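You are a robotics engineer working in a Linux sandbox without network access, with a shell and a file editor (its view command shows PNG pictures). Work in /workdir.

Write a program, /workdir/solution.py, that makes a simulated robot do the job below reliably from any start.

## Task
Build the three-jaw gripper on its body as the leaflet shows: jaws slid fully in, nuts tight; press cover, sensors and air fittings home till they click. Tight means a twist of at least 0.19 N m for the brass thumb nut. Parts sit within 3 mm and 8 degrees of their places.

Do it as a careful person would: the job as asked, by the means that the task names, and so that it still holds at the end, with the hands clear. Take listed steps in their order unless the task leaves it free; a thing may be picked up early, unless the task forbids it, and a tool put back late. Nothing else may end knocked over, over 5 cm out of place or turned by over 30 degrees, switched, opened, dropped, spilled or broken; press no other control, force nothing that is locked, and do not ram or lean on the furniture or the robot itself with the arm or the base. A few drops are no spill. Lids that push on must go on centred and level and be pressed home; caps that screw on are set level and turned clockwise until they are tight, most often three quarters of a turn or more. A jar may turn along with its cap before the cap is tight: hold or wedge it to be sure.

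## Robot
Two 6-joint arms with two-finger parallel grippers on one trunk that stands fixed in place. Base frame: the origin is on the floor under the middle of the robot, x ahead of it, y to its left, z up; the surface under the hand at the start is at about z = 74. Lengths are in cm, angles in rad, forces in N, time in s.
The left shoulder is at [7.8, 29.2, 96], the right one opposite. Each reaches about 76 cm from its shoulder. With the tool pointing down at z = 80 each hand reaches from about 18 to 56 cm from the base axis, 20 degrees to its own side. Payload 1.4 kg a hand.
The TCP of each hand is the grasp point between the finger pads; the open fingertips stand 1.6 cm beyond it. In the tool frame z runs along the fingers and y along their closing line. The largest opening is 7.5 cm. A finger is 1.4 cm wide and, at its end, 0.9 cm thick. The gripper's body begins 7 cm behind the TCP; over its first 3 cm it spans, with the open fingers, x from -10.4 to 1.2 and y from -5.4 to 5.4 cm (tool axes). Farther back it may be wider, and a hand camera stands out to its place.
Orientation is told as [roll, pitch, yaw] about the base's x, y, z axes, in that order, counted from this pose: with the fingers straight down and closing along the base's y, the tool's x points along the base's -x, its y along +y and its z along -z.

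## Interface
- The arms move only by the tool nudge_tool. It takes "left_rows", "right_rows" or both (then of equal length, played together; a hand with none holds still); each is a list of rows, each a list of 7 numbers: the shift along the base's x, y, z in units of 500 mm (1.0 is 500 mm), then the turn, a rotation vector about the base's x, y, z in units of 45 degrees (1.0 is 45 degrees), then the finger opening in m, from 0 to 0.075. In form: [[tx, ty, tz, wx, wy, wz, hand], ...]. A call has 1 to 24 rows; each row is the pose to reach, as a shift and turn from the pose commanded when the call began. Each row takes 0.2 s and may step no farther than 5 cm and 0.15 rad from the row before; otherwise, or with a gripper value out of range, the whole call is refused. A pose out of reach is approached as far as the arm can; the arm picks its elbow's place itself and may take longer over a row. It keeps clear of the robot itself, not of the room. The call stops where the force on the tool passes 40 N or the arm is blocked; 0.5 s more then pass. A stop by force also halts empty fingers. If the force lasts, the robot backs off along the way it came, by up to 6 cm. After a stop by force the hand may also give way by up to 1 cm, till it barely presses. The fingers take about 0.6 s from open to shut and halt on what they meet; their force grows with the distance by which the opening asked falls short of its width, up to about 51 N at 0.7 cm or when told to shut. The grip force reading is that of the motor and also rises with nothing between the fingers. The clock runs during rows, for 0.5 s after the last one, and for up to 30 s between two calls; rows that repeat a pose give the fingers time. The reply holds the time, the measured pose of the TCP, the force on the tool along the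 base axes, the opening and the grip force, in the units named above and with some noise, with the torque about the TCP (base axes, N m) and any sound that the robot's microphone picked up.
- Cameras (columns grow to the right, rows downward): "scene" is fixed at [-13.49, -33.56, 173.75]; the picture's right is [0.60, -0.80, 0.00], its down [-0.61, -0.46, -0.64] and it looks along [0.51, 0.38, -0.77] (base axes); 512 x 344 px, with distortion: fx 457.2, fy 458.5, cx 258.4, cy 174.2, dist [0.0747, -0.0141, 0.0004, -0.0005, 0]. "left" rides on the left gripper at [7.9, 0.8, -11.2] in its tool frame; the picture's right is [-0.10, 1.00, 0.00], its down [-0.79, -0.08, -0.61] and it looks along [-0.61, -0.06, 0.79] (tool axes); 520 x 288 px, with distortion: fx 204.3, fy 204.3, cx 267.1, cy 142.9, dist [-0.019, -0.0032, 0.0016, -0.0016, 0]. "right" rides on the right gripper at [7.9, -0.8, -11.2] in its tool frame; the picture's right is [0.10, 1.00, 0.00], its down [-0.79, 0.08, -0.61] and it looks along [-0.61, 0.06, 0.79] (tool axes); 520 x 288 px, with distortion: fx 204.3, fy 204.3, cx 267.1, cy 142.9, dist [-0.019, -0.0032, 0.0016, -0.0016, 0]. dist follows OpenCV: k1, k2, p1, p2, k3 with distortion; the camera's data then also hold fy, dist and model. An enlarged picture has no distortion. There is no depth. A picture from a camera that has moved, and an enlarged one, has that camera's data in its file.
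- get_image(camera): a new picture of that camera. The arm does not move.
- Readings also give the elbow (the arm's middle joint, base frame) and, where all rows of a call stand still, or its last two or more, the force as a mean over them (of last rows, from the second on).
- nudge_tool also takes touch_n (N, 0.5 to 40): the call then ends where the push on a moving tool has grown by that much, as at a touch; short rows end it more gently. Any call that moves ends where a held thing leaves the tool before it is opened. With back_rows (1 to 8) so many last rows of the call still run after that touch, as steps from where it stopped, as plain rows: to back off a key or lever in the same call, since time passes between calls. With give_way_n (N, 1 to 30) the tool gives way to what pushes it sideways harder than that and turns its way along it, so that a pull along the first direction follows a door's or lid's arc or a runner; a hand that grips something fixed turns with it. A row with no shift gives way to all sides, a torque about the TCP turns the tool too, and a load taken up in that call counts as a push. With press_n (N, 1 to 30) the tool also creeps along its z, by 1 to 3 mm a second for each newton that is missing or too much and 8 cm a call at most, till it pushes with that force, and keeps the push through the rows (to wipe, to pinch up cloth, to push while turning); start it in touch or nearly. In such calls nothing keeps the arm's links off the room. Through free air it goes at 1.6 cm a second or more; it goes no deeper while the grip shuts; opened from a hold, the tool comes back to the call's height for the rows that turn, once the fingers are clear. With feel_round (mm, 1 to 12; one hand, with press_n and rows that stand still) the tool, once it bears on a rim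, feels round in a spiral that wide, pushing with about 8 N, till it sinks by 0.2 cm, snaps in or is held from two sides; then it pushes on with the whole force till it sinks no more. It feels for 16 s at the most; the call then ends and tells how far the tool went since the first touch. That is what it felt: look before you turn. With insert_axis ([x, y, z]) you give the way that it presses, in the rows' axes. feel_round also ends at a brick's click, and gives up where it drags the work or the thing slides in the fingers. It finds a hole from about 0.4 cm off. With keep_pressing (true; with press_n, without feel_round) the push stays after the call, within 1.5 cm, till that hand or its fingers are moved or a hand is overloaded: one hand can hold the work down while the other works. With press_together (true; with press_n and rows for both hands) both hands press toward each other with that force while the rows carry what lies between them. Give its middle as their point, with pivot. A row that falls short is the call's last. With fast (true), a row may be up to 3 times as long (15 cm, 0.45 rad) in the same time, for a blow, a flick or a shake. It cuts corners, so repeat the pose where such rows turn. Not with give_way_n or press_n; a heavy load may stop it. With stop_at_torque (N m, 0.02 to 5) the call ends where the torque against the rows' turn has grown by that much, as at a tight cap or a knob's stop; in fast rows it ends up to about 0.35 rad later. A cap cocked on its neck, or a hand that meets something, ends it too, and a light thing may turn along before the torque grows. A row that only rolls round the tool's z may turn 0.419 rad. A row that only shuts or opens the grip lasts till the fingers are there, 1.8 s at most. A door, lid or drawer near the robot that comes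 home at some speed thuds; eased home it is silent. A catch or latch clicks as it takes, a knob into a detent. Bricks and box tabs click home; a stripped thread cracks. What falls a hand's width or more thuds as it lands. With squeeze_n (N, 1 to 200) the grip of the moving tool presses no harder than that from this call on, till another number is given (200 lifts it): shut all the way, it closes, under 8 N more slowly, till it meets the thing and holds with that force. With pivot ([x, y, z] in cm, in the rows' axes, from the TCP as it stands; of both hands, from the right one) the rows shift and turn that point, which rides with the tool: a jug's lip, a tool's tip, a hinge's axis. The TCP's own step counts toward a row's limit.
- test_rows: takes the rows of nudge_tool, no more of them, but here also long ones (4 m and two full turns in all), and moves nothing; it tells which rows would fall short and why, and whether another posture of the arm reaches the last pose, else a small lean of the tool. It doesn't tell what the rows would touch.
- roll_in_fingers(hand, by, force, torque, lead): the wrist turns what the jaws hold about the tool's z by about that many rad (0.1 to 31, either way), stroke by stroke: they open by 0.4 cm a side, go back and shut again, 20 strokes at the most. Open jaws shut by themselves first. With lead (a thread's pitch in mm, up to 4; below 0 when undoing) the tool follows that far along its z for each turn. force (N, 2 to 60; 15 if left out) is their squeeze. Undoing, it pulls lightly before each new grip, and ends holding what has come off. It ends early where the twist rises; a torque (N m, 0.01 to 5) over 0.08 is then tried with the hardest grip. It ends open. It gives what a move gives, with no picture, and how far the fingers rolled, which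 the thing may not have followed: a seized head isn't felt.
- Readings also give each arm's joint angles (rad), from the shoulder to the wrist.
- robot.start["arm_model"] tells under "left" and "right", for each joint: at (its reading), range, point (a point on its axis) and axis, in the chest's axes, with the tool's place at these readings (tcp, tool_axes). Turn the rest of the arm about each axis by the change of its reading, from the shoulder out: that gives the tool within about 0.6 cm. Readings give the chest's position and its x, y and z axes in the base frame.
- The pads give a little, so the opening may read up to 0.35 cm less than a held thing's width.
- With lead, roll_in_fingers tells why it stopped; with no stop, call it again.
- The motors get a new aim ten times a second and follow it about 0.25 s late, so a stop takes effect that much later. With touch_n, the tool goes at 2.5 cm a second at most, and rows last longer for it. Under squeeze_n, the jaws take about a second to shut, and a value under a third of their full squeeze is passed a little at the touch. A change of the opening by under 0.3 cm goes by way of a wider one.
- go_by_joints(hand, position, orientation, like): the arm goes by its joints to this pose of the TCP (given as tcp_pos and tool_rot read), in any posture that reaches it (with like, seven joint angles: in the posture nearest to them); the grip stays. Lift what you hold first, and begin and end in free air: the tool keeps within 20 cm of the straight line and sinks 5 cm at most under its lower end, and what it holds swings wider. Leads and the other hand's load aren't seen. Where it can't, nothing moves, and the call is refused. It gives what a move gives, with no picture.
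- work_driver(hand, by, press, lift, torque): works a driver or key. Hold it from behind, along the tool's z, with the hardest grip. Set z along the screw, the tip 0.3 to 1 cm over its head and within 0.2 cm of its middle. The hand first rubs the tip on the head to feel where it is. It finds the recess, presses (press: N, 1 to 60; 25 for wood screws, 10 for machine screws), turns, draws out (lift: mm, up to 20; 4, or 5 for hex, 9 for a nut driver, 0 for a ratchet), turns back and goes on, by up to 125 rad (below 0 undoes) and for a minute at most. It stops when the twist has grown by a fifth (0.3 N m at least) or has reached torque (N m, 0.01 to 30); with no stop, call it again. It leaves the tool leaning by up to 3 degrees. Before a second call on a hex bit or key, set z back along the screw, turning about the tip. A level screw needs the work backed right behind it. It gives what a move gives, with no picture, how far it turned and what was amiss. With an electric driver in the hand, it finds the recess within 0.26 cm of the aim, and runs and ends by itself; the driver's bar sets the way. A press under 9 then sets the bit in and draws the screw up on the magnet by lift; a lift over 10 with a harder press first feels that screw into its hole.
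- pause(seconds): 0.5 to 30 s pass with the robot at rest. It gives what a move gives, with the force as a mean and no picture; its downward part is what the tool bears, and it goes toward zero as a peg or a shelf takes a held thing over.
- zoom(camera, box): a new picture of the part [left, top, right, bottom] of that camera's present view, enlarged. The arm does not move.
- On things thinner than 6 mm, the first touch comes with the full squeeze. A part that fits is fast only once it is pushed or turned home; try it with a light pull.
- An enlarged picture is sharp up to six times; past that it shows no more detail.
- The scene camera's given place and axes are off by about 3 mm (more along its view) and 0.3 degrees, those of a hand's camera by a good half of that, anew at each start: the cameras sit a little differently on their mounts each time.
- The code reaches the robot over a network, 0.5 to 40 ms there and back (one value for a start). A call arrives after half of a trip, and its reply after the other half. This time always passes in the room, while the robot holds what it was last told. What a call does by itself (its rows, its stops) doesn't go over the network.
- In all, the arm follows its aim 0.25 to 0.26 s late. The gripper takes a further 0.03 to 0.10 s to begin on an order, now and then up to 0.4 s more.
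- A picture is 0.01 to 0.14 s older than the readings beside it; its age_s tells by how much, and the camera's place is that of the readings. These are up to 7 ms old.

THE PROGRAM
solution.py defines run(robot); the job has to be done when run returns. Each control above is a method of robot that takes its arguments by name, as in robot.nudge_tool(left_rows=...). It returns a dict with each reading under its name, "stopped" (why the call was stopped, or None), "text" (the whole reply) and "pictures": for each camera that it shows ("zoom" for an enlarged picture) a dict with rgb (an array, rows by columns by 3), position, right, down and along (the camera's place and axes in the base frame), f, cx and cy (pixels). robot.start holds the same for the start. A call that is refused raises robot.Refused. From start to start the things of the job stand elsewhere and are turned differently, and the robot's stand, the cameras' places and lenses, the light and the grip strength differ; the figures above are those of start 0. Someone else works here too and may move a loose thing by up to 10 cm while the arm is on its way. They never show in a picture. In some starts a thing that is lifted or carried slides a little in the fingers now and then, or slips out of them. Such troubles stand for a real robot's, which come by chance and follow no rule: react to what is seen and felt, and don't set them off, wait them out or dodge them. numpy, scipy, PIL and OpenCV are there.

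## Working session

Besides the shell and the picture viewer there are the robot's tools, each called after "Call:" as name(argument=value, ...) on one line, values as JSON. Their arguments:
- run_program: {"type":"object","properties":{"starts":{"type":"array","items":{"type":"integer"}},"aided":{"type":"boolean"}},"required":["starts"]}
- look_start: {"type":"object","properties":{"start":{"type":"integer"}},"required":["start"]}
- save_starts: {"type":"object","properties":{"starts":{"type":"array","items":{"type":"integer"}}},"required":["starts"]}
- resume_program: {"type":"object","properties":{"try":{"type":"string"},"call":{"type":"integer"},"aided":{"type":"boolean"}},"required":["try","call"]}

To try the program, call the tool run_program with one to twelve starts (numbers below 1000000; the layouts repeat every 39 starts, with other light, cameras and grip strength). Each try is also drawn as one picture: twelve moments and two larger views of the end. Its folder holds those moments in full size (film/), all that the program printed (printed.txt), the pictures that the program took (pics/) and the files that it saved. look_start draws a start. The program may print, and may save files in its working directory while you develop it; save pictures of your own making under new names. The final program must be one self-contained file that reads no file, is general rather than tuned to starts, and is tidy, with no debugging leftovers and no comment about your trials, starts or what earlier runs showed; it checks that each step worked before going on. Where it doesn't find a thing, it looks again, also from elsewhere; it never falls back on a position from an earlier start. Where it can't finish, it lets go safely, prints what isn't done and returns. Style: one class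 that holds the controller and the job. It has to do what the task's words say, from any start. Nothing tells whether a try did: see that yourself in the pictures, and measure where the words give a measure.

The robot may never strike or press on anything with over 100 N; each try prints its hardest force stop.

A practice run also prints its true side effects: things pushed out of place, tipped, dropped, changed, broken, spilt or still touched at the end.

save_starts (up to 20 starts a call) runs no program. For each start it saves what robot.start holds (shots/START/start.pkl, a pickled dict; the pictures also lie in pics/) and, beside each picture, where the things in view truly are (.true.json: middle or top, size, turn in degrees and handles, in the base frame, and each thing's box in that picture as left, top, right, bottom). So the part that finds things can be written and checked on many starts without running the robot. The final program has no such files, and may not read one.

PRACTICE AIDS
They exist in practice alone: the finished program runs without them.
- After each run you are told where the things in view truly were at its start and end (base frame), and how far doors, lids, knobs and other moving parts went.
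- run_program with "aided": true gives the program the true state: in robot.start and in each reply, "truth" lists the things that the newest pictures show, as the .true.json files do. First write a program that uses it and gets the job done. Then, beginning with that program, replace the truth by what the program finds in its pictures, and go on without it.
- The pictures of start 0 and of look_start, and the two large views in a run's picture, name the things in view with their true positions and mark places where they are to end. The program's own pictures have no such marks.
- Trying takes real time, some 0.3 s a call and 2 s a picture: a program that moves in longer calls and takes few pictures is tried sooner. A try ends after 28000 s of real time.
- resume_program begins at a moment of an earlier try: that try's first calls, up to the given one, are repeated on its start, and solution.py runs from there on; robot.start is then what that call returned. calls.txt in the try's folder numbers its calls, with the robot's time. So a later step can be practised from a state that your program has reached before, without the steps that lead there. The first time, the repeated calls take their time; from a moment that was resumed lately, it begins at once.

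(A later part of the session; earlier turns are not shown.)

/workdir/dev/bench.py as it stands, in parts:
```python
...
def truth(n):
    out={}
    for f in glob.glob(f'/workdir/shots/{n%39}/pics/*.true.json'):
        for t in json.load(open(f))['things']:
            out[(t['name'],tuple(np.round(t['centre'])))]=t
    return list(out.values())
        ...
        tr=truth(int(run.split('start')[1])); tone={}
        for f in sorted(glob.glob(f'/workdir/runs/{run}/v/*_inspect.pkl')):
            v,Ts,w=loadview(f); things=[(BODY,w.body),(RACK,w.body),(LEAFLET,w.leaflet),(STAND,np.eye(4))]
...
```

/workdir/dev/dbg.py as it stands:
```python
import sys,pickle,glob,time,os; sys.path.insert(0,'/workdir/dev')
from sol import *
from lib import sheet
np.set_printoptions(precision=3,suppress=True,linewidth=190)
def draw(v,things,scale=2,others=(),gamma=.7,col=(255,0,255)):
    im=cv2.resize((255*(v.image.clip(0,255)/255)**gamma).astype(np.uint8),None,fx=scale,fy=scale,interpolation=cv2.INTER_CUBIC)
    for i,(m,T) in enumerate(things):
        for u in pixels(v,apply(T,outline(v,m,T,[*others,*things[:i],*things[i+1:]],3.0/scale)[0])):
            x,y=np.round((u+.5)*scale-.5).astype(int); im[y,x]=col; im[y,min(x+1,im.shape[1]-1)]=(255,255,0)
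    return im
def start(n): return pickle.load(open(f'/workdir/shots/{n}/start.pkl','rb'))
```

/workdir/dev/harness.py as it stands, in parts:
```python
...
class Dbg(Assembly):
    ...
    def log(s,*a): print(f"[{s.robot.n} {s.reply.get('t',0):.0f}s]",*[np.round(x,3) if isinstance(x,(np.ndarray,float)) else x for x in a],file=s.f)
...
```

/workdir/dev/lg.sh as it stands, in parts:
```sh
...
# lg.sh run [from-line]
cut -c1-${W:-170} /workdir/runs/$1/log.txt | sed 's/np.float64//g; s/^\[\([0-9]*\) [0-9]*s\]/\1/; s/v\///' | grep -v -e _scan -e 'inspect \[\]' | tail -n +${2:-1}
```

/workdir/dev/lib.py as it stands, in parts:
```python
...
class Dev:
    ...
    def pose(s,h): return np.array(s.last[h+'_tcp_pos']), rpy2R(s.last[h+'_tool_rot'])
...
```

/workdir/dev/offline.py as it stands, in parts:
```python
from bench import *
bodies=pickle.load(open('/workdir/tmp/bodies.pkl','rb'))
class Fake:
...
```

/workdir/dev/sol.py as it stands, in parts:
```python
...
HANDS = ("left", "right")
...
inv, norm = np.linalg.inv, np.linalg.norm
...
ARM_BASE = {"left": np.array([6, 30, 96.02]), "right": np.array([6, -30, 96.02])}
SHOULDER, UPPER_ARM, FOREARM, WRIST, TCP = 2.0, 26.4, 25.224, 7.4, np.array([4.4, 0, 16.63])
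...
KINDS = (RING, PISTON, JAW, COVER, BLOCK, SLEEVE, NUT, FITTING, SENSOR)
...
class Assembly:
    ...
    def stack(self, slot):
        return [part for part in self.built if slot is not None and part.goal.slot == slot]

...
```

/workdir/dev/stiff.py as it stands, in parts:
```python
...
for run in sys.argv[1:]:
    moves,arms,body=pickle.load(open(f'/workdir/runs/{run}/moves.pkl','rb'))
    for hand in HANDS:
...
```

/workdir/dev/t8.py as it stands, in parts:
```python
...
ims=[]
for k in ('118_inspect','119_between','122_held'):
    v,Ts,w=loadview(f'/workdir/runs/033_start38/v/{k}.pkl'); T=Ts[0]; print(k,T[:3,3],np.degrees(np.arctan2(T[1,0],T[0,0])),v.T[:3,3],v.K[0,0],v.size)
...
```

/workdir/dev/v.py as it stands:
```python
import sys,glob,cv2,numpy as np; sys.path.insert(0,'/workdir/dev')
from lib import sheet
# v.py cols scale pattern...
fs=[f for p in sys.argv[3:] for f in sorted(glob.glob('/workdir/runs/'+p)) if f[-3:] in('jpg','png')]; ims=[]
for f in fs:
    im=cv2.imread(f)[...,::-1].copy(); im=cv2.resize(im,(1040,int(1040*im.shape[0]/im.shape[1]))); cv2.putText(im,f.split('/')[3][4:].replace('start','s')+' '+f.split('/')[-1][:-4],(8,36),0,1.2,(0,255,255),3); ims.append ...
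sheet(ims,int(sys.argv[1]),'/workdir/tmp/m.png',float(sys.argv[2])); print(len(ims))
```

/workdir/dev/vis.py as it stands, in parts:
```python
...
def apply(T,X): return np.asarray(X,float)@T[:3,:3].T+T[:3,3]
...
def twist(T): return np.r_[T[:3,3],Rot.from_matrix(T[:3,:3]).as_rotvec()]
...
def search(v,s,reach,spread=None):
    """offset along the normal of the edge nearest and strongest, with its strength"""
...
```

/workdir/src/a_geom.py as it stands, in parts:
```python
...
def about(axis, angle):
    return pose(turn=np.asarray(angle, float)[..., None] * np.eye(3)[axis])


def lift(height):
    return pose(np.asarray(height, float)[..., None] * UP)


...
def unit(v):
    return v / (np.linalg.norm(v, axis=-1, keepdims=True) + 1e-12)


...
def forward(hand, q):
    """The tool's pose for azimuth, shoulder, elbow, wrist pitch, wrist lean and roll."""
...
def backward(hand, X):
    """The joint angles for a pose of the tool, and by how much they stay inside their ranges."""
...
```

```bash
cd /workdir; cat > dev/kdata.py <<'EOF'
from bench import *
bodies=pickle.load(open('/workdir/tmp/bodies.pkl','rb'))
out=[]
for d in sorted(glob.glob('/workdir/runs/03[03]_*')):
    n=int(d.split('start')[1]); tr=truth(n); b=bodies[n%39]; B=pose((39+5*round((b[0]-39.4)/5),5*round((b[1]-.5)/5),74))
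    _,arms,body=pickle.load(open(d+'/moves.pkl','rb'))
    L={re.search(r'v/(\d+_\w+)',l)[1]:l for l in open(d+'/log.txt') if ' v/' in l}
    for hand,(sights,mount,off) in zip(HANDS,arms):
        six=[(q,S) for q,S in sights]; two=[]; more=[]
        for k,l in L.items():
            if not k.endswith(('_inspect','_body','_between')) or int(k[:3])<22 or 'inspect []' in l: continue
            dd,Ts,w=pickle.load(open(f'{d}/v/{k}.pkl','rb'))
            if dd['name']!=hand or not Ts: continue
            q=backward(hand,dd['T']@inv(mount))[0]-off
            if k.endswith('_body'):
                if np.allclose(w['body'],body) and float(l.split()[3])>.55 and len(l.split())>5: more.append((q,inv(dd['T'])@Ts[0]))
            elif k.endswith('_inspect'):
                for (name,rest,sc),T in zip(eval(l[l.index('inspect')+8:]),Ts):
                    kind=[K for K in KINDS if K.name==name][0]; m=apply(T,kind.shape.middle)
                    c=[np.array(t['centre']) for t in tr if name in t['name'].split() and norm(np.array(t['centre'])+body[:3,3]-B[:3,3]-m)<2.5]
                    if c and sc>.45 and rest==0: two.append((q,apply(inv(dd['T']),m),c[0]))
        keep=[]
        for q,S in more:
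            if all(norm(q-p)>.25 for p,_ in keep): keep.append((q,S))
        out.append(dict(run=d.split('/')[-1],hand=hand,six=six,more=keep,two=two,mount=mount,off=off,B=B,body=body))
        print(out[-1]['run'],hand,len(six),len(keep),len(two),B[:2,3],body[:2,3])
pickle.dump(out,open('/workdir/tmp/kdata.pkl','wb'))
EOF
cat > dev/kfit.py <<'EOF'
from harness import *
D=pickle.load(open('/workdir/tmp/kdata.pkl','rb')); mid=lift(4.)
def gravity(q,com=(-4.,0,-10.)):
    X=forward('left',q); X[...,:3,3]-=ARM_BASE['left']; az=q[...,0]; R=about(2,-az)@X
    c=apply(R,np.array(com)); w=apply(R,-TCP); a1=q[...,1]; a2=a1+q[...,2]; a3=a2+q[...,3]
    x1=SHOULDER; x2=x1+UPPER_ARM*np.sin(a1); x3=x2+FOREARM*np.sin(a2); mh=.9
    t3=mh*(c[...,0]-x3)+.8*.8*(w[...,0]-x3); t2=t3+(mh+.8)*(x3-x2)+1.*(x3-x2)/2; t1=t2+(mh+1.8)*(x2-x1)+1.45*(x2-x1)/2
    F=np.cross(c-w,(0,0,-mh)); ax4=np.stack([np.cos(a3),0*a3,-np.sin(a3)],-1); ax5=-R[...,:3,2]
    return np.stack([0*t1,t1,t2,t3,(F*ax4).sum(-1),(F*ax5).sum(-1)],-1)*.0981
Q0=np.array([0,.6,1.5,-2.4,0,0])
def resid(d,dq,M=np.eye(4),W=np.eye(4)):
    cam=lambda q: W@forward(d['hand'],q+dq(q))@d['mount']@M
    q,S=map(np.array,zip(*(d['six']+d['more'])))
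    a=twist(inv(d['B']@mid)@cam(q)@S@mid)/(.1,.1,.1,.006,.006,.006)
    if not d['two']: return a,np.zeros((0,3))
    q,p,c=map(np.array,zip(*d['two'])); l=(inv(cam(q))@np.c_[c,np.ones(len(c))][...,None])[:,:3,0]
    return a,(unit(l)-unit(p))*norm(p,axis=1,keepdims=True)/.1
MODELS={'off':(0,lambda x:(lambda q:0,np.eye(4),np.eye(4))),
 'mount':(6,lambda x:(lambda q:0,pose(x[:3]*10,x[3:]),np.eye(4))),
 'base':(6,lambda x:(lambda q:0,np.eye(4),pose(x[:3]*30,x[3:]))),
 'sag':(5,lambda x:(lambda q:gravity(q)*np.r_[0,x*(.3,.3,2,2,2)],np.eye(4),np.eye(4))),
 'gain':(6,lambda x:(lambda q:(q-Q0)*x,np.eye(4),np.eye(4))),
 'play':(3,lambda x:(lambda q:np.tanh(gravity(q)/.03)*np.r_[0,0,0,x],np.eye(4),np.eye(4)))}
def fit(d,names):
    def res(x):
        k=6; fs=[]; M=W=np.eye(4)
        for n in names:
            f,m,w=MODELS[n][1](x[k:k+MODELS[n][0]]); k+=MODELS[n][0]; fs.append(f); M=M@m; W=W@w
        a,b=resid(d,lambda q:x[:6]+sum(f(q) for f in fs),M,W); return np.r_[a.ravel(),b.ravel(),x[6:]/.02]
    f=least_squares(res,np.r_[d['off'],np.zeros(sum(MODELS[n][0] for n in names))],loss='soft_l1',f_scale=2,x_scale='jac',max_nfev=30); return f
if __name__=='__main__':
  for names in (['off'],['mount'],['base'],['sag'],['gain'],['play'],['sag','play'],['sag','gain']):
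    F=[fit(d,names) for d in D]; X=np.array([f.x[6:] for f in F])
    print(names,'cost',round(sum(f.cost for f in F)),'n',sum(len(f.fun) for f in F),'\n   mean',np.median(X,0),'\n   sd  ',X.std(0))
    if names==['off']: print([round(np.sqrt(np.mean(f.fun**2)),1) for f in F])
EOF
cd dev; python3 kdata.py; python3 kfit.py | sed 's/np.float64//g'
```

```text
030_start0 left 5 22 20 [49.  5.] [49.339  5.07 ]
030_start0 right 5 10 14 [49.  5.] [49.339  5.07 ]
030_start1 left 5 22 23 [44. 10.] [42.943 10.639]
030_start1 right 5 2 24 [44. 10.] [42.943 10.639]
030_start12 left 5 16 14 [44.  0.] [43.235  0.21 ]
030_start12 right 5 17 20 [44.  0.] [43.235  0.21 ]
030_start2 left 5 23 18 [49. 10.] [49.043  9.232]
030_start2 right 5 7 14 [49. 10.] [49.043  9.232]
033_start1 left 5 26 16 [44. 10.] [43.279 11.29 ]
033_start1 right 5 5 16 [44. 10.] [43.279 11.29 ]
033_start13 left 5 4 7 [54.  0.] [54.923  0.674]
033_start13 right 5 2 14 [54.  0.] [54.923  0.674]
033_start26 left 5 1 4 [ 54. -10.] [54.949 -8.896]
033_start26 right 5 6 20 [ 54. -10.] [54.949 -8.896]
033_start27 left 5 1 7 [39. -5.] [37.9   -4.765]
033_start27 right 5 0 12 [39. -5.] [37.9   -4.765]
033_start35 left 5 0 5 [39.  5.] [37.813  5.847]
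033_start35 right 5 0 10 [39.  5.] [37.813  5.847]
033_start38 left 5 2 3 [44. -5.] [44.662 -3.884]
033_start38 right 5 4 14 [44. -5.] [44.662 -3.884]
033_start4 left 5 0 7 [39. 10.] [38.042 10.139]
033_start4 right 5 0 4 [39. 10.] [38.042 10.139]
033_start7 left 5 20 26 [39. 10.] [39.824  9.889]
033_start7 right 5 2 10 [39. 10.] [39.824  9.889]
['off'] cost 4331 n 2838 
   mean [] 
   sd   []
[(1.2), (1.2), (3.7), (3.4), (3.0), (1.8), (1.5), (1.9), (3.0), (3.6), (1.4), (2.6), (1.5), (2.4), (3.0), (1.9), (4.0), (1.4), (1.2), (2.1), (2.4), (1.7), (2.0), (2.3)]
['mount'] cost 3474 n 2982 
   mean [ 0.001  0.015 -0.016 -0.006  0.    -0.004] 
   sd   [0.009 0.019 0.021 0.006 0.005 0.013]
['base'] cost 1616 n 2982 
   mean [ 0.032 -0.002  0.002 -0.    -0.017 -0.015] 
   sd   [0.019 0.012 0.013 0.005 0.007 0.031]
['sag'] cost 3381 n 2958 
   mean [ 0.001  0.002  0.004  0.004 -0.   ] 
   sd   [0.007 0.015 0.003 0.01  0.001]
['gain'] cost 2410 n 2982 
   mean [-0.012 -0.    -0.004 -0.014 -0.006 -0.001] 
   sd   [0.022 0.01  0.011 0.006 0.01  0.004]
['play'] cost 3962 n 2910 
   mean [ 0.004  0.001 -0.001] 
   sd   [0.002 0.003 0.006]
['sag', 'play'] cost 3269 n 3030 
   mean [ 0.001  0.006  0.003 -0.003 -0.     0.001  0.003 -0.001] 
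   sd   [0.008 0.016 0.006 0.016 0.    0.004 0.006 0.007]
['sag', 'gain'] cost 2316 n 3102 
   mean [ 0.004  0.001  0.003  0.004 -0.    -0.012 -0.003  0.    -0.002 -0.001 -0.001] 
   sd   [0.008 0.015 0.005 0.011 0.    0.022 0.014 0.01  0.01  0.013 0.004]
```

```bash
cd /workdir/dev; cat > kfit2.py <<'EOF'
from kfit import *
import kfit
for names in (['b'],['b','sag']):
  tot=0; X=[]
  for d in D:
    C=pose(ARM_BASE[d['hand']]); MODELS['b']=(5,lambda x:(lambda q:0,np.eye(4),C@pose(x[:3]*50,(x[3],x[4],0))@inv(C)))
    f=fit(d,names); tot+=f.cost; X.append(f.x[6:])
    if len(names)==1: print(d['run'][4:].ljust(8),d['hand'][0],f.x[:6],'|',f.x[6:9]*50,f.x[9:11],round(np.sqrt(np.mean(f.fun**2)),1))
  print(names,tot,np.median(X,0),np.std(X,0))
EOF
python3 kfit2.py
```

```text
start0   l [-0.003  0.03  -0.003 -0.01   0.004  0.02 ] | [-0.275  0.223  0.003] [-0.003 -0.026] 0.9
start0   r [-0.005  0.025 -0.011 -0.016  0.006 -0.007] | [-0.755  0.017 -0.479] [ 0.001 -0.023] 0.7
start1   l [-0.002  0.026 -0.009  0.082 -0.017 -0.012] | [ 1.534  0.535 -0.525] [-0.009 -0.024] 1.4
start1   r [ 0.003  0.016  0.012 -0.082  0.006 -0.074] | [-1.418 -0.502  0.452] [ 0.002 -0.013] 2.9
start12  l [ 0.     0.025 -0.001  0.038  0.    -0.003] | [ 0.967  0.112 -0.063] [-0.006 -0.018] 1.9
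start12  r [ 0.01   0.024  0.004  0.016 -0.008  0.09 ] | [ 0.569  0.008 -0.008] [ 0.006 -0.021] 1.0
start2   l [ 0.003  0.024  0.003 -0.018 -0.028  0.049] | [-0.289  0.69  -0.003] [-0.004 -0.025] 0.9
start2   r [ 0.008  0.031 -0.007  0.042 -0.018 -0.001] | [ 0.983 -0.291 -0.084] [ 0.004 -0.019] 0.8
start1   l [-0.004  0.03  -0.003  0.072 -0.012 -0.008] | [ 1.569  0.647 -0.24 ] [-0.013 -0.022] 0.9
start1   r [ 0.001  0.018  0.014 -0.084  0.009 -0.073] | [-1.529 -0.599  0.472] [-0.001 -0.018] 2.9
start13  l [ 0.007  0.052 -0.    -0.036 -0.019 -0.005] | [-0.536 -0.142  0.589] [-0.006 -0.033] 1.0
start13  r [-0.009  0.016  0.029 -0.106  0.008 -0.078] | [-1.786 -0.156  1.226] [ 0.001 -0.008] 1.4
start26  l [-0.002  0.052 -0.011  0.034  0.019  0.007] | [0.491 0.531 0.524] [-0.016 -0.026] 1.0
start26  r [ 0.011  0.032  0.011 -0.083 -0.025  0.006] | [-1.639 -0.149  0.612] [ 0.011 -0.027] 1.3
start27  l [-0.004  0.022  0.026  0.023  0.004 -0.055] | [1.718 0.051 0.497] [-0.003 -0.007] 1.6
start27  r [ 0.005  0.013  0.025  0.015 -0.015  0.032] | [0.972 0.125 0.166] [ 0.013 -0.015] 0.8
start35  l [-0.008  0.004  0.058  0.017 -0.003  0.011] | [ 2.373 -0.065  0.843] [ 0.001 -0.013] 1.3
start35  r [ 0.011  0.042 -0.023  0.032 -0.027  0.026] | [ 0.266 -0.082 -0.242] [ 0.012 -0.024] 0.8
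start38  l [ 0.018  0.023  0.005  0.028 -0.053 -0.002] | [0.704 0.263 0.027] [ 0.004 -0.023] 0.8
start38  r [ 0.001  0.02   0.008 -0.068 -0.002 -0.032] | [-1.274 -0.049  0.58 ] [-0.003 -0.017] 1.0
start4   l [-0.015  0.     0.02   0.02   0.045  0.028] | [ 1.068 -0.021 -0.087] [-0.006 -0.007] 0.8
start4   r [ 0.006  0.023  0.006  0.026 -0.004  0.027] | [0.923 0.023 0.003] [ 0.005 -0.022] 0.8
start7   l [-0.006  0.028 -0.011 -0.036  0.025 -0.037] | [-1.061 -0.053 -0.099] [-0.005 -0.022] 1.3
start7   r [-0.015  0.023  0.006 -0.062  0.033  0.078] | [-1.125  0.295  0.69 ] [-0.009 -0.014] 1.4
['b'] 1561.6764619314376 [ 0.008  0.     0.    -0.002 -0.021] [0.024 0.006 0.009 0.007 0.007]
['b', 'sag'] 1139.846393707195 [ 0.011  0.001 -0.006 -0.001 -0.015  0.004 -0.004  0.006  0.005 -0.   ] [0.024 0.005 0.008 0.006 0.006 0.002 0.011 0.003 0.01  0.001]
```

```bash
cd /workdir/dev; cat > kfit3.py <<'EOF'
from kfit import *
def rz(q): return about(2,q[...,0])
def camera(d,q,x,names):
    h=d['hand']; k=6; P={}
    for n in names: P[n]=x[k:k+N[n]]; k+=N[n]
    z=lambda n:P.get(n,np.zeros(N[n])); qq=q+x[:6]+gravity(q)*np.r_[0,z('sag')*(.1,.1,.5,.5,.5)]+(q-Q0)*z('gain')*.3
    X=forward(h,qq); C=pose(ARM_BASE[h])
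    X=X@pose(z('tool')*30)@pose(turn=np.r_[z('tilt'),0]*.3)
    X=pose(apply(rz(q),z('az')*30))@X
    if 'roll' in P:
        A=C@rz(q); X=A@about(0,P['roll'][0])@inv(A)@X
    if 'back' in P:
        X=pose(P['back']*20*(forward(h,q)-forward(h,q+x[:6]))[...,:3,3])@X
    return C@pose(z('base')*30,np.r_[z('lean'),0]*.5)@inv(C)@X@d['mount']
N=dict(sag=5,gain=6,tool=3,tilt=2,az=3,base=3,lean=2,roll=1,back=1)
def fit(d,names):
    q,S=map(np.array,zip(*(d['six']+d['more']))); q2,p,c=map(np.array,zip(*d['two'])); c=np.c_[c,np.ones(len(c))][...,None]
    def res(x):
        a=twist(inv(d['B']@mid)@camera(d,q,x,names)@S@mid)/(.1,.1,.1,.006,.006,.006)
        l=(inv(camera(d,q2,x,names))@c)[:,:3,0]; return np.r_[a.ravel(),((unit(l)-unit(p))*norm(p,axis=1,keepdims=True)/.1).ravel(),x/.05]
    return least_squares(res,np.r_[d['off'],np.zeros(sum(N[n] for n in names))],loss='soft_l1',f_scale=2,x_scale='jac',max_nfev=30)
if __name__=='__main__':
  for names in [a.split(',') for a in sys.argv[1:]]:
    F=[fit(d,names) for d in D]; X=np.array([f.x for f in F])
    print(names,'cost',round(sum(f.cost for f in F)),'\n   med',np.median(X,0),'\n   sd ',X.std(0))
    if os.environ.get('V'):
        for d,f in zip(D,F): print(d['run'][9:].ljust(3),d['hand'][0],f.x,round(np.sqrt(np.mean(f.fun**2)),1))
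EOF
python3 kfit3.py tool az base back back,sag back,lean back,roll back,gain back,base back,sag,lean tool,sag base,sag
```

```text
['tool'] cost 3730 
   med [ 0.009  0.016  0.001  0.012 -0.003 -0.006 -0.004 -0.    -0.014] 
   sd  [0.012 0.027 0.041 0.058 0.019 0.045 0.007 0.007 0.008]
['az'] cost 3229 
   med [ 0.006  0.01  -0.003  0.018 -0.005 -0.005  0.001  0.003  0.004] 
   sd  [0.01  0.009 0.016 0.053 0.019 0.044 0.032 0.019 0.017]
['base'] cost 1994 
   med [ 0.001  0.002  0.01   0.008 -0.006 -0.001  0.02  -0.     0.005] 
   sd  [0.008 0.01  0.017 0.05  0.019 0.042 0.039 0.009 0.016]
['back'] cost 4086 
   med [ 0.01   0.014 -0.017  0.024 -0.005 -0.012  0.012] 
   sd  [0.013 0.033 0.047 0.061 0.02  0.048 0.019]
['back', 'sag'] cost 3361 
   med [ 0.008  0.002 -0.003  0.007 -0.005 -0.005  0.002  0.002  0.011  0.017  0.01  -0.   ] 
   sd  [0.01  0.059 0.049 0.061 0.019 0.046 0.031 0.02  0.045 0.013 0.035 0.001]
['back', 'lean'] cost 3051 
   med [ 0.01   0.038 -0.006  0.017 -0.004 -0.01   0.009 -0.014 -0.048] 
   sd  [0.013 0.066 0.035 0.044 0.022 0.048 0.013 0.03  0.055]
['back', 'roll'] cost 4012 
   med [ 0.01   0.016 -0.018  0.024  0.003 -0.012  0.012 -0.006] 
   sd  [0.013 0.035 0.047 0.06  0.027 0.048 0.019 0.012]
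['back', 'gain'] cost 2383 
   med [ 0.     0.018 -0.014  0.028 -0.005 -0.003  0.009 -0.032 -0.014 -0.014 -0.041 -0.016 -0.003] 
   sd  [0.015 0.042 0.055 0.068 0.02  0.047 0.018 0.076 0.034 0.036 0.02  0.038 0.012]
['back', 'base'] cost 1806 
   med [-0.     0.007  0.007  0.014 -0.007 -0.002 -0.005  0.026  0.003  0.009] 
   sd  [0.009 0.012 0.017 0.054 0.019 0.043 0.024 0.041 0.009 0.016]
['back', 'sag', 'lean'] cost 2364 
   med [ 0.007  0.036 -0.007  0.02  -0.005 -0.007  0.003  0.002  0.011  0.014  0.023 -0.    -0.012 -0.045] 
   sd  [0.011 0.089 0.05  0.056 0.02  0.046 0.008 0.021 0.048 0.015 0.035 0.001 0.027 0.054]
['tool', 'sag'] cost 3142 
   med [ 0.009  0.005 -0.005  0.017 -0.003 -0.007 -0.002 -0.001 -0.002  0.007  0.004  0.011  0.012 -0.   ] 
   sd  [0.012 0.064 0.053 0.061 0.019 0.046 0.007 0.007 0.009 0.024 0.031 0.012 0.036 0.001]
['base', 'sag'] cost 1385 
   med [ 0.001 -0.043  0.021  0.016 -0.007 -0.001  0.024  0.    -0.013  0.021 -0.001  0.018  0.017  0.   ] 
   sd  [0.009 0.02  0.018 0.051 0.019 0.042 0.04  0.008 0.017 0.007 0.03  0.01  0.034 0.001]
```

```bash
cd /workdir/dev; cat > kfit4.py <<'EOF'
from kfit import *
from kfit3 import fit
R=[]
for d in D:
    f=fit(d,['base','sag']); st=start(int(d['run'].split('start')[1])%39); h=d['hand']
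    X=pose(st[h+'_tcp_pos'],Rotation.from_euler('xyz',st[h+'_tool_rot']).as_rotvec())@DOWN; q=backward(h,X)[0]
    x=f.x; err=lambda q:(forward(h,q+x[:6]+gravity(q)*np.r_[0,x[9:]*(.1,.1,.5,.5,.5)])-forward(h,q))[...,:3,3]+x[6:9]*30
    qs=np.array([a for a,_ in d['six']+d['more']]+[a for a,_,_ in d['two']]); R.append((h,x,q))
    print(d['run'][9:].ljust(3),h[0],'q0',q.round(2),'err at start',err(q).round(2),'shift',(x[6:9]*30).round(2),round(np.sqrt(np.mean(f.fun**2)),1))
for h in HANDS:
    def res(q): return np.concatenate([(forward(h,q+x[:6]+gravity(q)*np.r_[0,x[9:]*(.1,.1,.5,.5,.5)])-forward(h,q))[:3,3]+x[6:9]*30 for hh,x,_ in R if hh==h])
    f=least_squares(res,[0,.3,1.5,-1.9,0,0]); print(h,f.x,forward(h,f.x)[:3,2:].T,f.fun.reshape(-1,3).std(0),f.fun.reshape(-1,3).mean(0))
EOF
python3 kfit4.py
```

```text
0   l q0 [-0.41  0.06  1.35 -1.42 -0.01  0.41] err at start [-0.22  0.25 -0.33] shift [ 0.25  0.06 -0.79] 0.9
0   r q0 [-0.42  0.1   1.5  -1.6  -0.01  0.41] err at start [-0.37 -0.1  -0.47] shift [-0.58  0.2  -0.82] 0.8
1   l q0 [-0.19  0.1   1.34 -1.46 -0.01  0.19] err at start [-0.46  0.5  -0.  ] shift [ 2.11  0.27 -1.11] 1.1
1   r q0 [-0.37  0.11  1.49 -1.6  -0.01  0.36] err at start [ 0.03 -0.3  -0.3 ] shift [-1.12 -0.32  0.38] 2.6
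12  l q0 [ 0.33  0.11  1.48 -1.59  0.01 -0.33] err at start [-0.12 -0.57 -0.1 ] shift [ 1.29 -0.19 -0.72] 1.7
12  r q0 [ 0.09  0.23  1.34 -1.57  0.01 -0.09] err at start [-0.12 -0.13 -0.14] shift [ 1.03  0.29 -0.78] 0.9
2   l q0 [-0.14  0.05  1.35 -1.41 -0.01  0.14] err at start [-0.42 -0.   -0.3 ] shift [ 0.23  0.44 -0.94] 0.8
2   r q0 [-0.29  0.11  1.5  -1.6  -0.01  0.29] err at start [-0.01  0.23 -0.22] shift [ 1.4   0.   -0.63] 0.9
1   l q0 [-0.19  0.1   1.34 -1.46 -0.01  0.19] err at start [-0.26  0.51  0.03] shift [ 2.04  0.33 -0.51] 0.8
1   r q0 [-0.37  0.11  1.49 -1.6  -0.01  0.36] err at start [-0.   -0.25 -0.34] shift [-0.97 -0.37  0.08] 2.7
13  l q0 [ 0.5   0.09  1.51 -1.61  0.01 -0.5 ] err at start [-0.07 -0.27 -0.18] shift [-0.18 -0.42 -0.35] 1.0
13  r q0 [-0.65  0.08  1.52 -1.6  -0.01  0.64] err at start [-0.62 -0.74 -0.13] shift [-1.72 -0.05  0.14] 1.3
26  l q0 [ 0.29  0.11  1.48 -1.59  0.01 -0.29] err at start [-0.48 -0.23  0.02] shift [ 1.23  0.02 -0.7 ] 0.8
26  r q0 [-0.88  0.04  1.56 -1.61 -0.01  0.87] err at start [-0.6  -0.6  -0.08] shift [-1.    0.06 -0.41] 1.3
27  l q0 [-0.3   0.26  1.29 -1.56  0.01  0.3 ] err at start [ 0.45  0.6  -0.32] shift [ 1.83 -0.16 -0.35] 1.3
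27  r q0 [ 0.57  0.32  1.22 -1.55 -0.01 -0.56] err at start [ 0.18 -0.65 -0.06] shift [ 1.37  0.01 -0.11] 0.6
35  l q0 [ 0.53  0.1   1.31 -1.42  0.01 -0.53] err at start [ 0.64 -1.48  0.01] shift [ 2.44 -0.32  0.33] 0.9
35  r q0 [ 0.48  0.17  1.41 -1.58  0.01 -0.48] err at start [ 0.06 -0.45 -0.17] shift [ 0.95  0.22 -0.73] 0.7
38  l q0 [-0.78  0.31  1.23 -1.55  0.01  0.77] err at start [ 0.05  0.57 -0.02] shift [ 0.49 -0.06 -0.19] 0.6
38  r q0 [ 0.2   0.13  1.25 -1.38  0.01 -0.2 ] err at start [-0.06  0.31 -0.1 ] shift [-0.84  0.09 -0.17] 0.8
4   l q0 [ 0.1   0.06  1.54 -1.6   0.   -0.11] err at start [-0.06 -0.1  -0.1 ] shift [ 1.24 -0.36  0.13] 0.6
4   r q0 [ 0.9   0.57  0.86 -1.43 -0.01 -0.9 ] err at start [ 0.47 -0.8  -0.17] shift [ 1.43  0.25 -0.81] 0.7
7   l q0 [-0.12  0.02  1.58 -1.6  -0.01  0.12] err at start [-0.04  0.14 -0.08] shift [-0.7  -0.35 -0.31] 1.1
7   r q0 [ 0.86  0.47  1.   -1.48 -0.01 -0.85] err at start [ 0.08  0.9  -0.09] shift [-1.    0.11  1.03] 1.5
left [-0.037  0.38   1.553 -1.828  0.247  1.175] [[-0.092  0.248 -0.964]
 [37.127 28.992 87.4  ]] [0.131 0.163 0.139] [-0.035  0.009 -0.052]
right [ 0.002  0.335  1.705 -2.083 -0.084 -0.293] [[  0.043  -0.084  -0.996]
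 [ 35.998 -30.072  85.313]] [0.089 0.128 0.137] [ 0.018  0.041 -0.088]
```

```bash
cd /workdir/dev; cat > kfit5.py <<'EOF'
from kfit import *
N=dict(sag=3,gain=6,tool=3,tilt=3,base=3,lean=2,play=3,mount=3,scale=1)
SIG=dict(sag=.002,gain=.01,tool=.15,tilt=.004,base=.15,lean=.005,play=.005,mount=.15,scale=.005)
def camera(d,q,x,names,g):
    h=d['hand']; k=6; P={}
    for n in names: P[n]=x[k:k+N[n]]*SIG[n]; k+=N[n]
    z=lambda n:P.get(n,np.zeros(N[n])); sg=np.r_[0,g[:3]+z('sag')*(1,1,3),g[3],g[4]]
    dq=lambda q:x[:6]*.05+gravity(q)*sg+(q-Q0)*z('gain')+np.tanh(gravity(q)/.03)*np.r_[0,0,0,z('play')]
    qn=backward('left',pose((6+g[5],30,g[6]))@DOWN)[0]
    s=(forward(h,qn)-forward(h,qn+x[:6]*.05))[:3,3]+(g[7],0,g[8])+z('base'); C=pose(ARM_BASE[h])
    return pose(s)@C@pose(turn=np.r_[z('lean'),0])@inv(C)@forward(h,q+dq(q))@pose(z('tool'))@d['mount']@pose(z('mount'),z('tilt')),z('scale')
def resid(d,x,names,g,parts=False):
    if 'q' not in d:
        d['q'],d['S']=map(np.array,zip(*(d['six']+d['more']))); d['q2'],d['p'],c=map(np.array,zip(*d['two'])); d['c']=np.c_[c,np.ones(len(c))][...,None]
    C,sc=camera(d,d['q'],x,names,g); S=d['S']@mid; S[:,:3,3]*=1+sc
    a=twist(inv(d['B']@mid)@C@S)/(.1,.1,.1,.006,.006,.006); p=d['p']
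    l=(inv(camera(d,d['q2'],x,names,g)[0])@d['c'])[:,:3,0]; b=(unit(l)-unit(p))*norm(p,axis=1,keepdims=True)/.1
    return (a,b) if parts else np.r_[a.ravel(),b.ravel(),x]
def fit(d,names,g): return least_squares(resid,np.r_[d['off']/.05,np.zeros(sum(N[n] for n in names))],args=(names,g),loss='soft_l1',f_scale=2,max_nfev=20)
if __name__=='__main__':
  g=np.array([0,0,0,0,0,30,86,0,0.]); sc=np.array([.001]*5+[1,1,.1,.1])
  X=np.array([fit(d,[],g).x for d in D]); print('no sag',sum(fit(d,[],g).cost for d in D))
  from scipy.sparse import block_diag,hstack
  n=[len(resid(d,x,[],g)) for d,x in zip(D,X)]; Sp=hstack([np.ones((sum(n),9)),block_diag([np.ones((k,6)) for k in n])])
  f=least_squares(lambda y:np.concatenate([resid(d,x,[],g+y[:9]*sc) for d,x in zip(D,y[9:].reshape(-1,6))]),np.r_[np.zeros(9),X.ravel()],jac_sparsity=Sp,loss='soft_l1',f_scale=2,max_nfev=30,tr_options=dict(atol=1e-10,btol=1e-10,maxiter=3000))
  g=g+f.x[:9]*sc; print(f.cost,np.round(g,4).tolist()); print(gravity(np.array([[0,.3,1.7,-2,0,0],[0,1,.8,-2.4,0,0]])))
  print([round(float(np.sqrt(np.mean(fit(d,[],g).fun**2))),1) for d in D]); print('off mean',f.x[9:].reshape(-1,6).mean(0)*.05,'sd',f.x[9:].reshape(-1,6).std(0)*.05)
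  for names in [[k] for k in N]:
    F=[fit(d,names,g) for d in D]; X=np.array([f.x[6:] for f in F])*SIG[names[0]]
    print(names,round(sum(f.cost for f in F)),'med',np.median(X,0).round(4).tolist(),'sd',X.std(0).round(4).tolist())
  pickle.dump(g,open('/workdir/tmp/g.pkl','wb'))
EOF
python3 kfit5.py
```

```text
Traceback (most recent call last):
  File "/workdir/dev/kfit5.py", line 22, in <module>
    X=np.array([fit(d,[],g).x for d in D]); print('no sag',sum(fit(d,[],g).cost for d in D))
                ~~~^^^^^^^^
  File "/workdir/dev/kfit5.py", line 19, in fit
    def fit(d,names,g): return least_squares(resid,np.r_[d['off']/.05,np.zeros(sum(N[n] for n in names))],args=(names,g),loss='soft_l1',f_scale=2,max_nfev=20)
                               ~~~~~~~~~~~~~^^^^^^^^^^^^^^^^^^^^^^^^^^^^^^^^^^^^^^^^^^^^^^^^^^^^^^^^^^^^^^^^^^^^^^^^^^^^^^^^^^^^^^^^^^^^^^^^^^^^^^^^^^^^^^^^^^
TypeError: resid() missing 1 required positional argument: 'g'
```

```bash
cd /workdir/dev; sed -i 's/return least_squares(resid,np.r_/return least_squares(lambda x:resid(d,x,names,g),np.r_/; s/,args=(names,g),loss/,loss/' kfit5.py; python3 kfit5.py 2>&1 | tail -20
```

```text
no sag 2447.55248635763
1761.1631112451764 [0.0019, -0.0005, 0.009, 0.007, 0.5835, 27.3838, 77.6231, 0.2039, 0.3003]
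[[ 0.     7.536  4.915 -0.035  0.     0.   ]
 [ 0.    13.698  6.234  0.933  0.     0.   ]]
[1.0, 1.5, 1.3, 2.9, 1.8, 0.9, 0.8, 1.0, 1.0, 2.9, 1.6, 1.5, 1.2, 1.3, 1.7, 0.7, 1.5, 0.8, 0.9, 0.9, 0.7, 0.9, 1.3, 1.6]
off mean [ 0.001 -0.037  0.021  0.002 -0.003 -0.001] sd [0.007 0.011 0.009 0.053 0.02  0.041]
['sag'] 1612 med [-0.0001, -0.0001, 0.0002] sd [0.0007, 0.0011, 0.0016]
['gain'] 1488 med [-0.0041, -0.0008, 0.0009, -0.0013, 0.0001, -0.0013] sd [0.0055, 0.0076, 0.0032, 0.0059, 0.0088, 0.0018]
['tool'] 1352 med [-0.0042, 0.0052, -0.0193] sd [0.1315, 0.1296, 0.17]
['tilt'] 1562 med [-0.0018, 0.0002, 0.0004] sd [0.0035, 0.0049, 0.0027]
['base'] 1530 med [-0.0056, 0.0201, -0.0012] sd [0.0862, 0.1556, 0.1436]
['lean'] 1586 med [-0.0003, -0.0026] sd [0.0045, 0.0034]
['play'] 1649 med [0.0007, 0.0, -0.0001] sd [0.0024, 0.0024, 0.0005]
['mount'] 1351 med [0.0055, 0.0241, 0.0067] sd [0.1249, 0.1148, 0.1865]
['scale'] 1648 med [0.0007] sd [0.0061]
```

```bash
cd /workdir/dev; python3 - <<'EOF'
from harness import *
M,arms,_=pickle.load(open('/workdir/runs/033_start27/moves.pkl','rb')); print(arms[0][2])
for h,q0,J,q,f,t,n in M:
    if n in(120,121,122,127,129,131,133,153,155): print(n,h,J[-1],q-J[-1])
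for r in (1,7,13,26,38): print(r,[l.split(']',1)[1].strip()[2:] for l in open(f'/workdir/runs/033_start{r}/log.txt') if '_fingers' in l],[twist(inv(a[1])@pose((7.9,s*.8,-11.2))@pose(turn=twist(a[1])[3:]))[:3] for a,s in zip(pickle.load(open(f'/workdir/runs/033_start{r}/moves.pkl','rb'))[1],(1,-1))])
EOF
cd ..; python3 dev/v.py 3 0.4 '033_start1/v/*fingers.jpg' '033_start13/v/*fingers.jpg' 033_start7/v/08[34]*jpg
```

```text
[ 0.012  0.015  0.005  0.042  0.006 -0.068]
120 left [-0.757  0.487  1.949 -2.447 -0.678  1.613] [-0.002 -0.061 -0.033  0.081  0.012 -0.009]
127 left [-0.754  0.439  1.961 -2.469 -0.637  1.654] [-0.002 -0.033 -0.031  0.083 -0.008 -0.006]
129 left [-0.759  0.59   1.98  -2.611 -0.643  1.648] [ 0.003 -0.074 -0.014  0.08  -0.002  0.001]
131 left [-0.759  0.625  1.98  -2.662 -0.643  1.648] [ 0.001 -0.058 -0.011  0.072  0.002 -0.002]
133 left [-0.759  0.625  1.98  -2.662 -0.643  1.648] [ 0.001 -0.053 -0.002  0.066  0.001 -0.003]
153 left [-0.76   0.599  1.962 -2.586 -0.649  1.633] [-0.002 -0.063 -0.017  0.069  0.002 -0.006]
155 left [-0.763  0.633  1.966 -2.642 -0.649  1.637] [ 0.004 -0.05  -0.007  0.067 -0.    -0.005]
1 ['007_fingers 0.367', '009_fingers 0.933', '016_fingers 0.932'] [array([ 0.078, -0.155, -0.148]), array([-0.268,  0.083, -0.058])]
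7 ['006_fingers 0.344', '008_fingers 0.416', '010_fingers 0.362', '012_fingers 0.319', '017_fingers 0.389', '019_fingers 0.384', '021_fingers 0.336', '023_fingers 0.305'] [array([ 0.107, -0.095, -0.036]), array([-0.068,  0.012,  0.043])]
13 ['007_fingers 0.531', '009_fingers 0.535', '011_fingers 0.516', '013_fingers 0.494', '018_fingers 0.965'] [array([-0.162, -0.051,  0.021]), array([ 0.063,  0.062, -0.139])]
26 ['007_fingers 0.57', '009_fingers 0.526', '011_fingers 0.546', '013_fingers 0.541', '018_fingers 0.953'] [array([0.115, 0.033, 0.075]), array([ 0.032, -0.099,  0.232])]
38 ['006_fingers 0.907', '014_fingers 0.933'] [array([ 0.126, -0.068, -0.013]), array([-0.154,  0.095,  0.027])]
10
```

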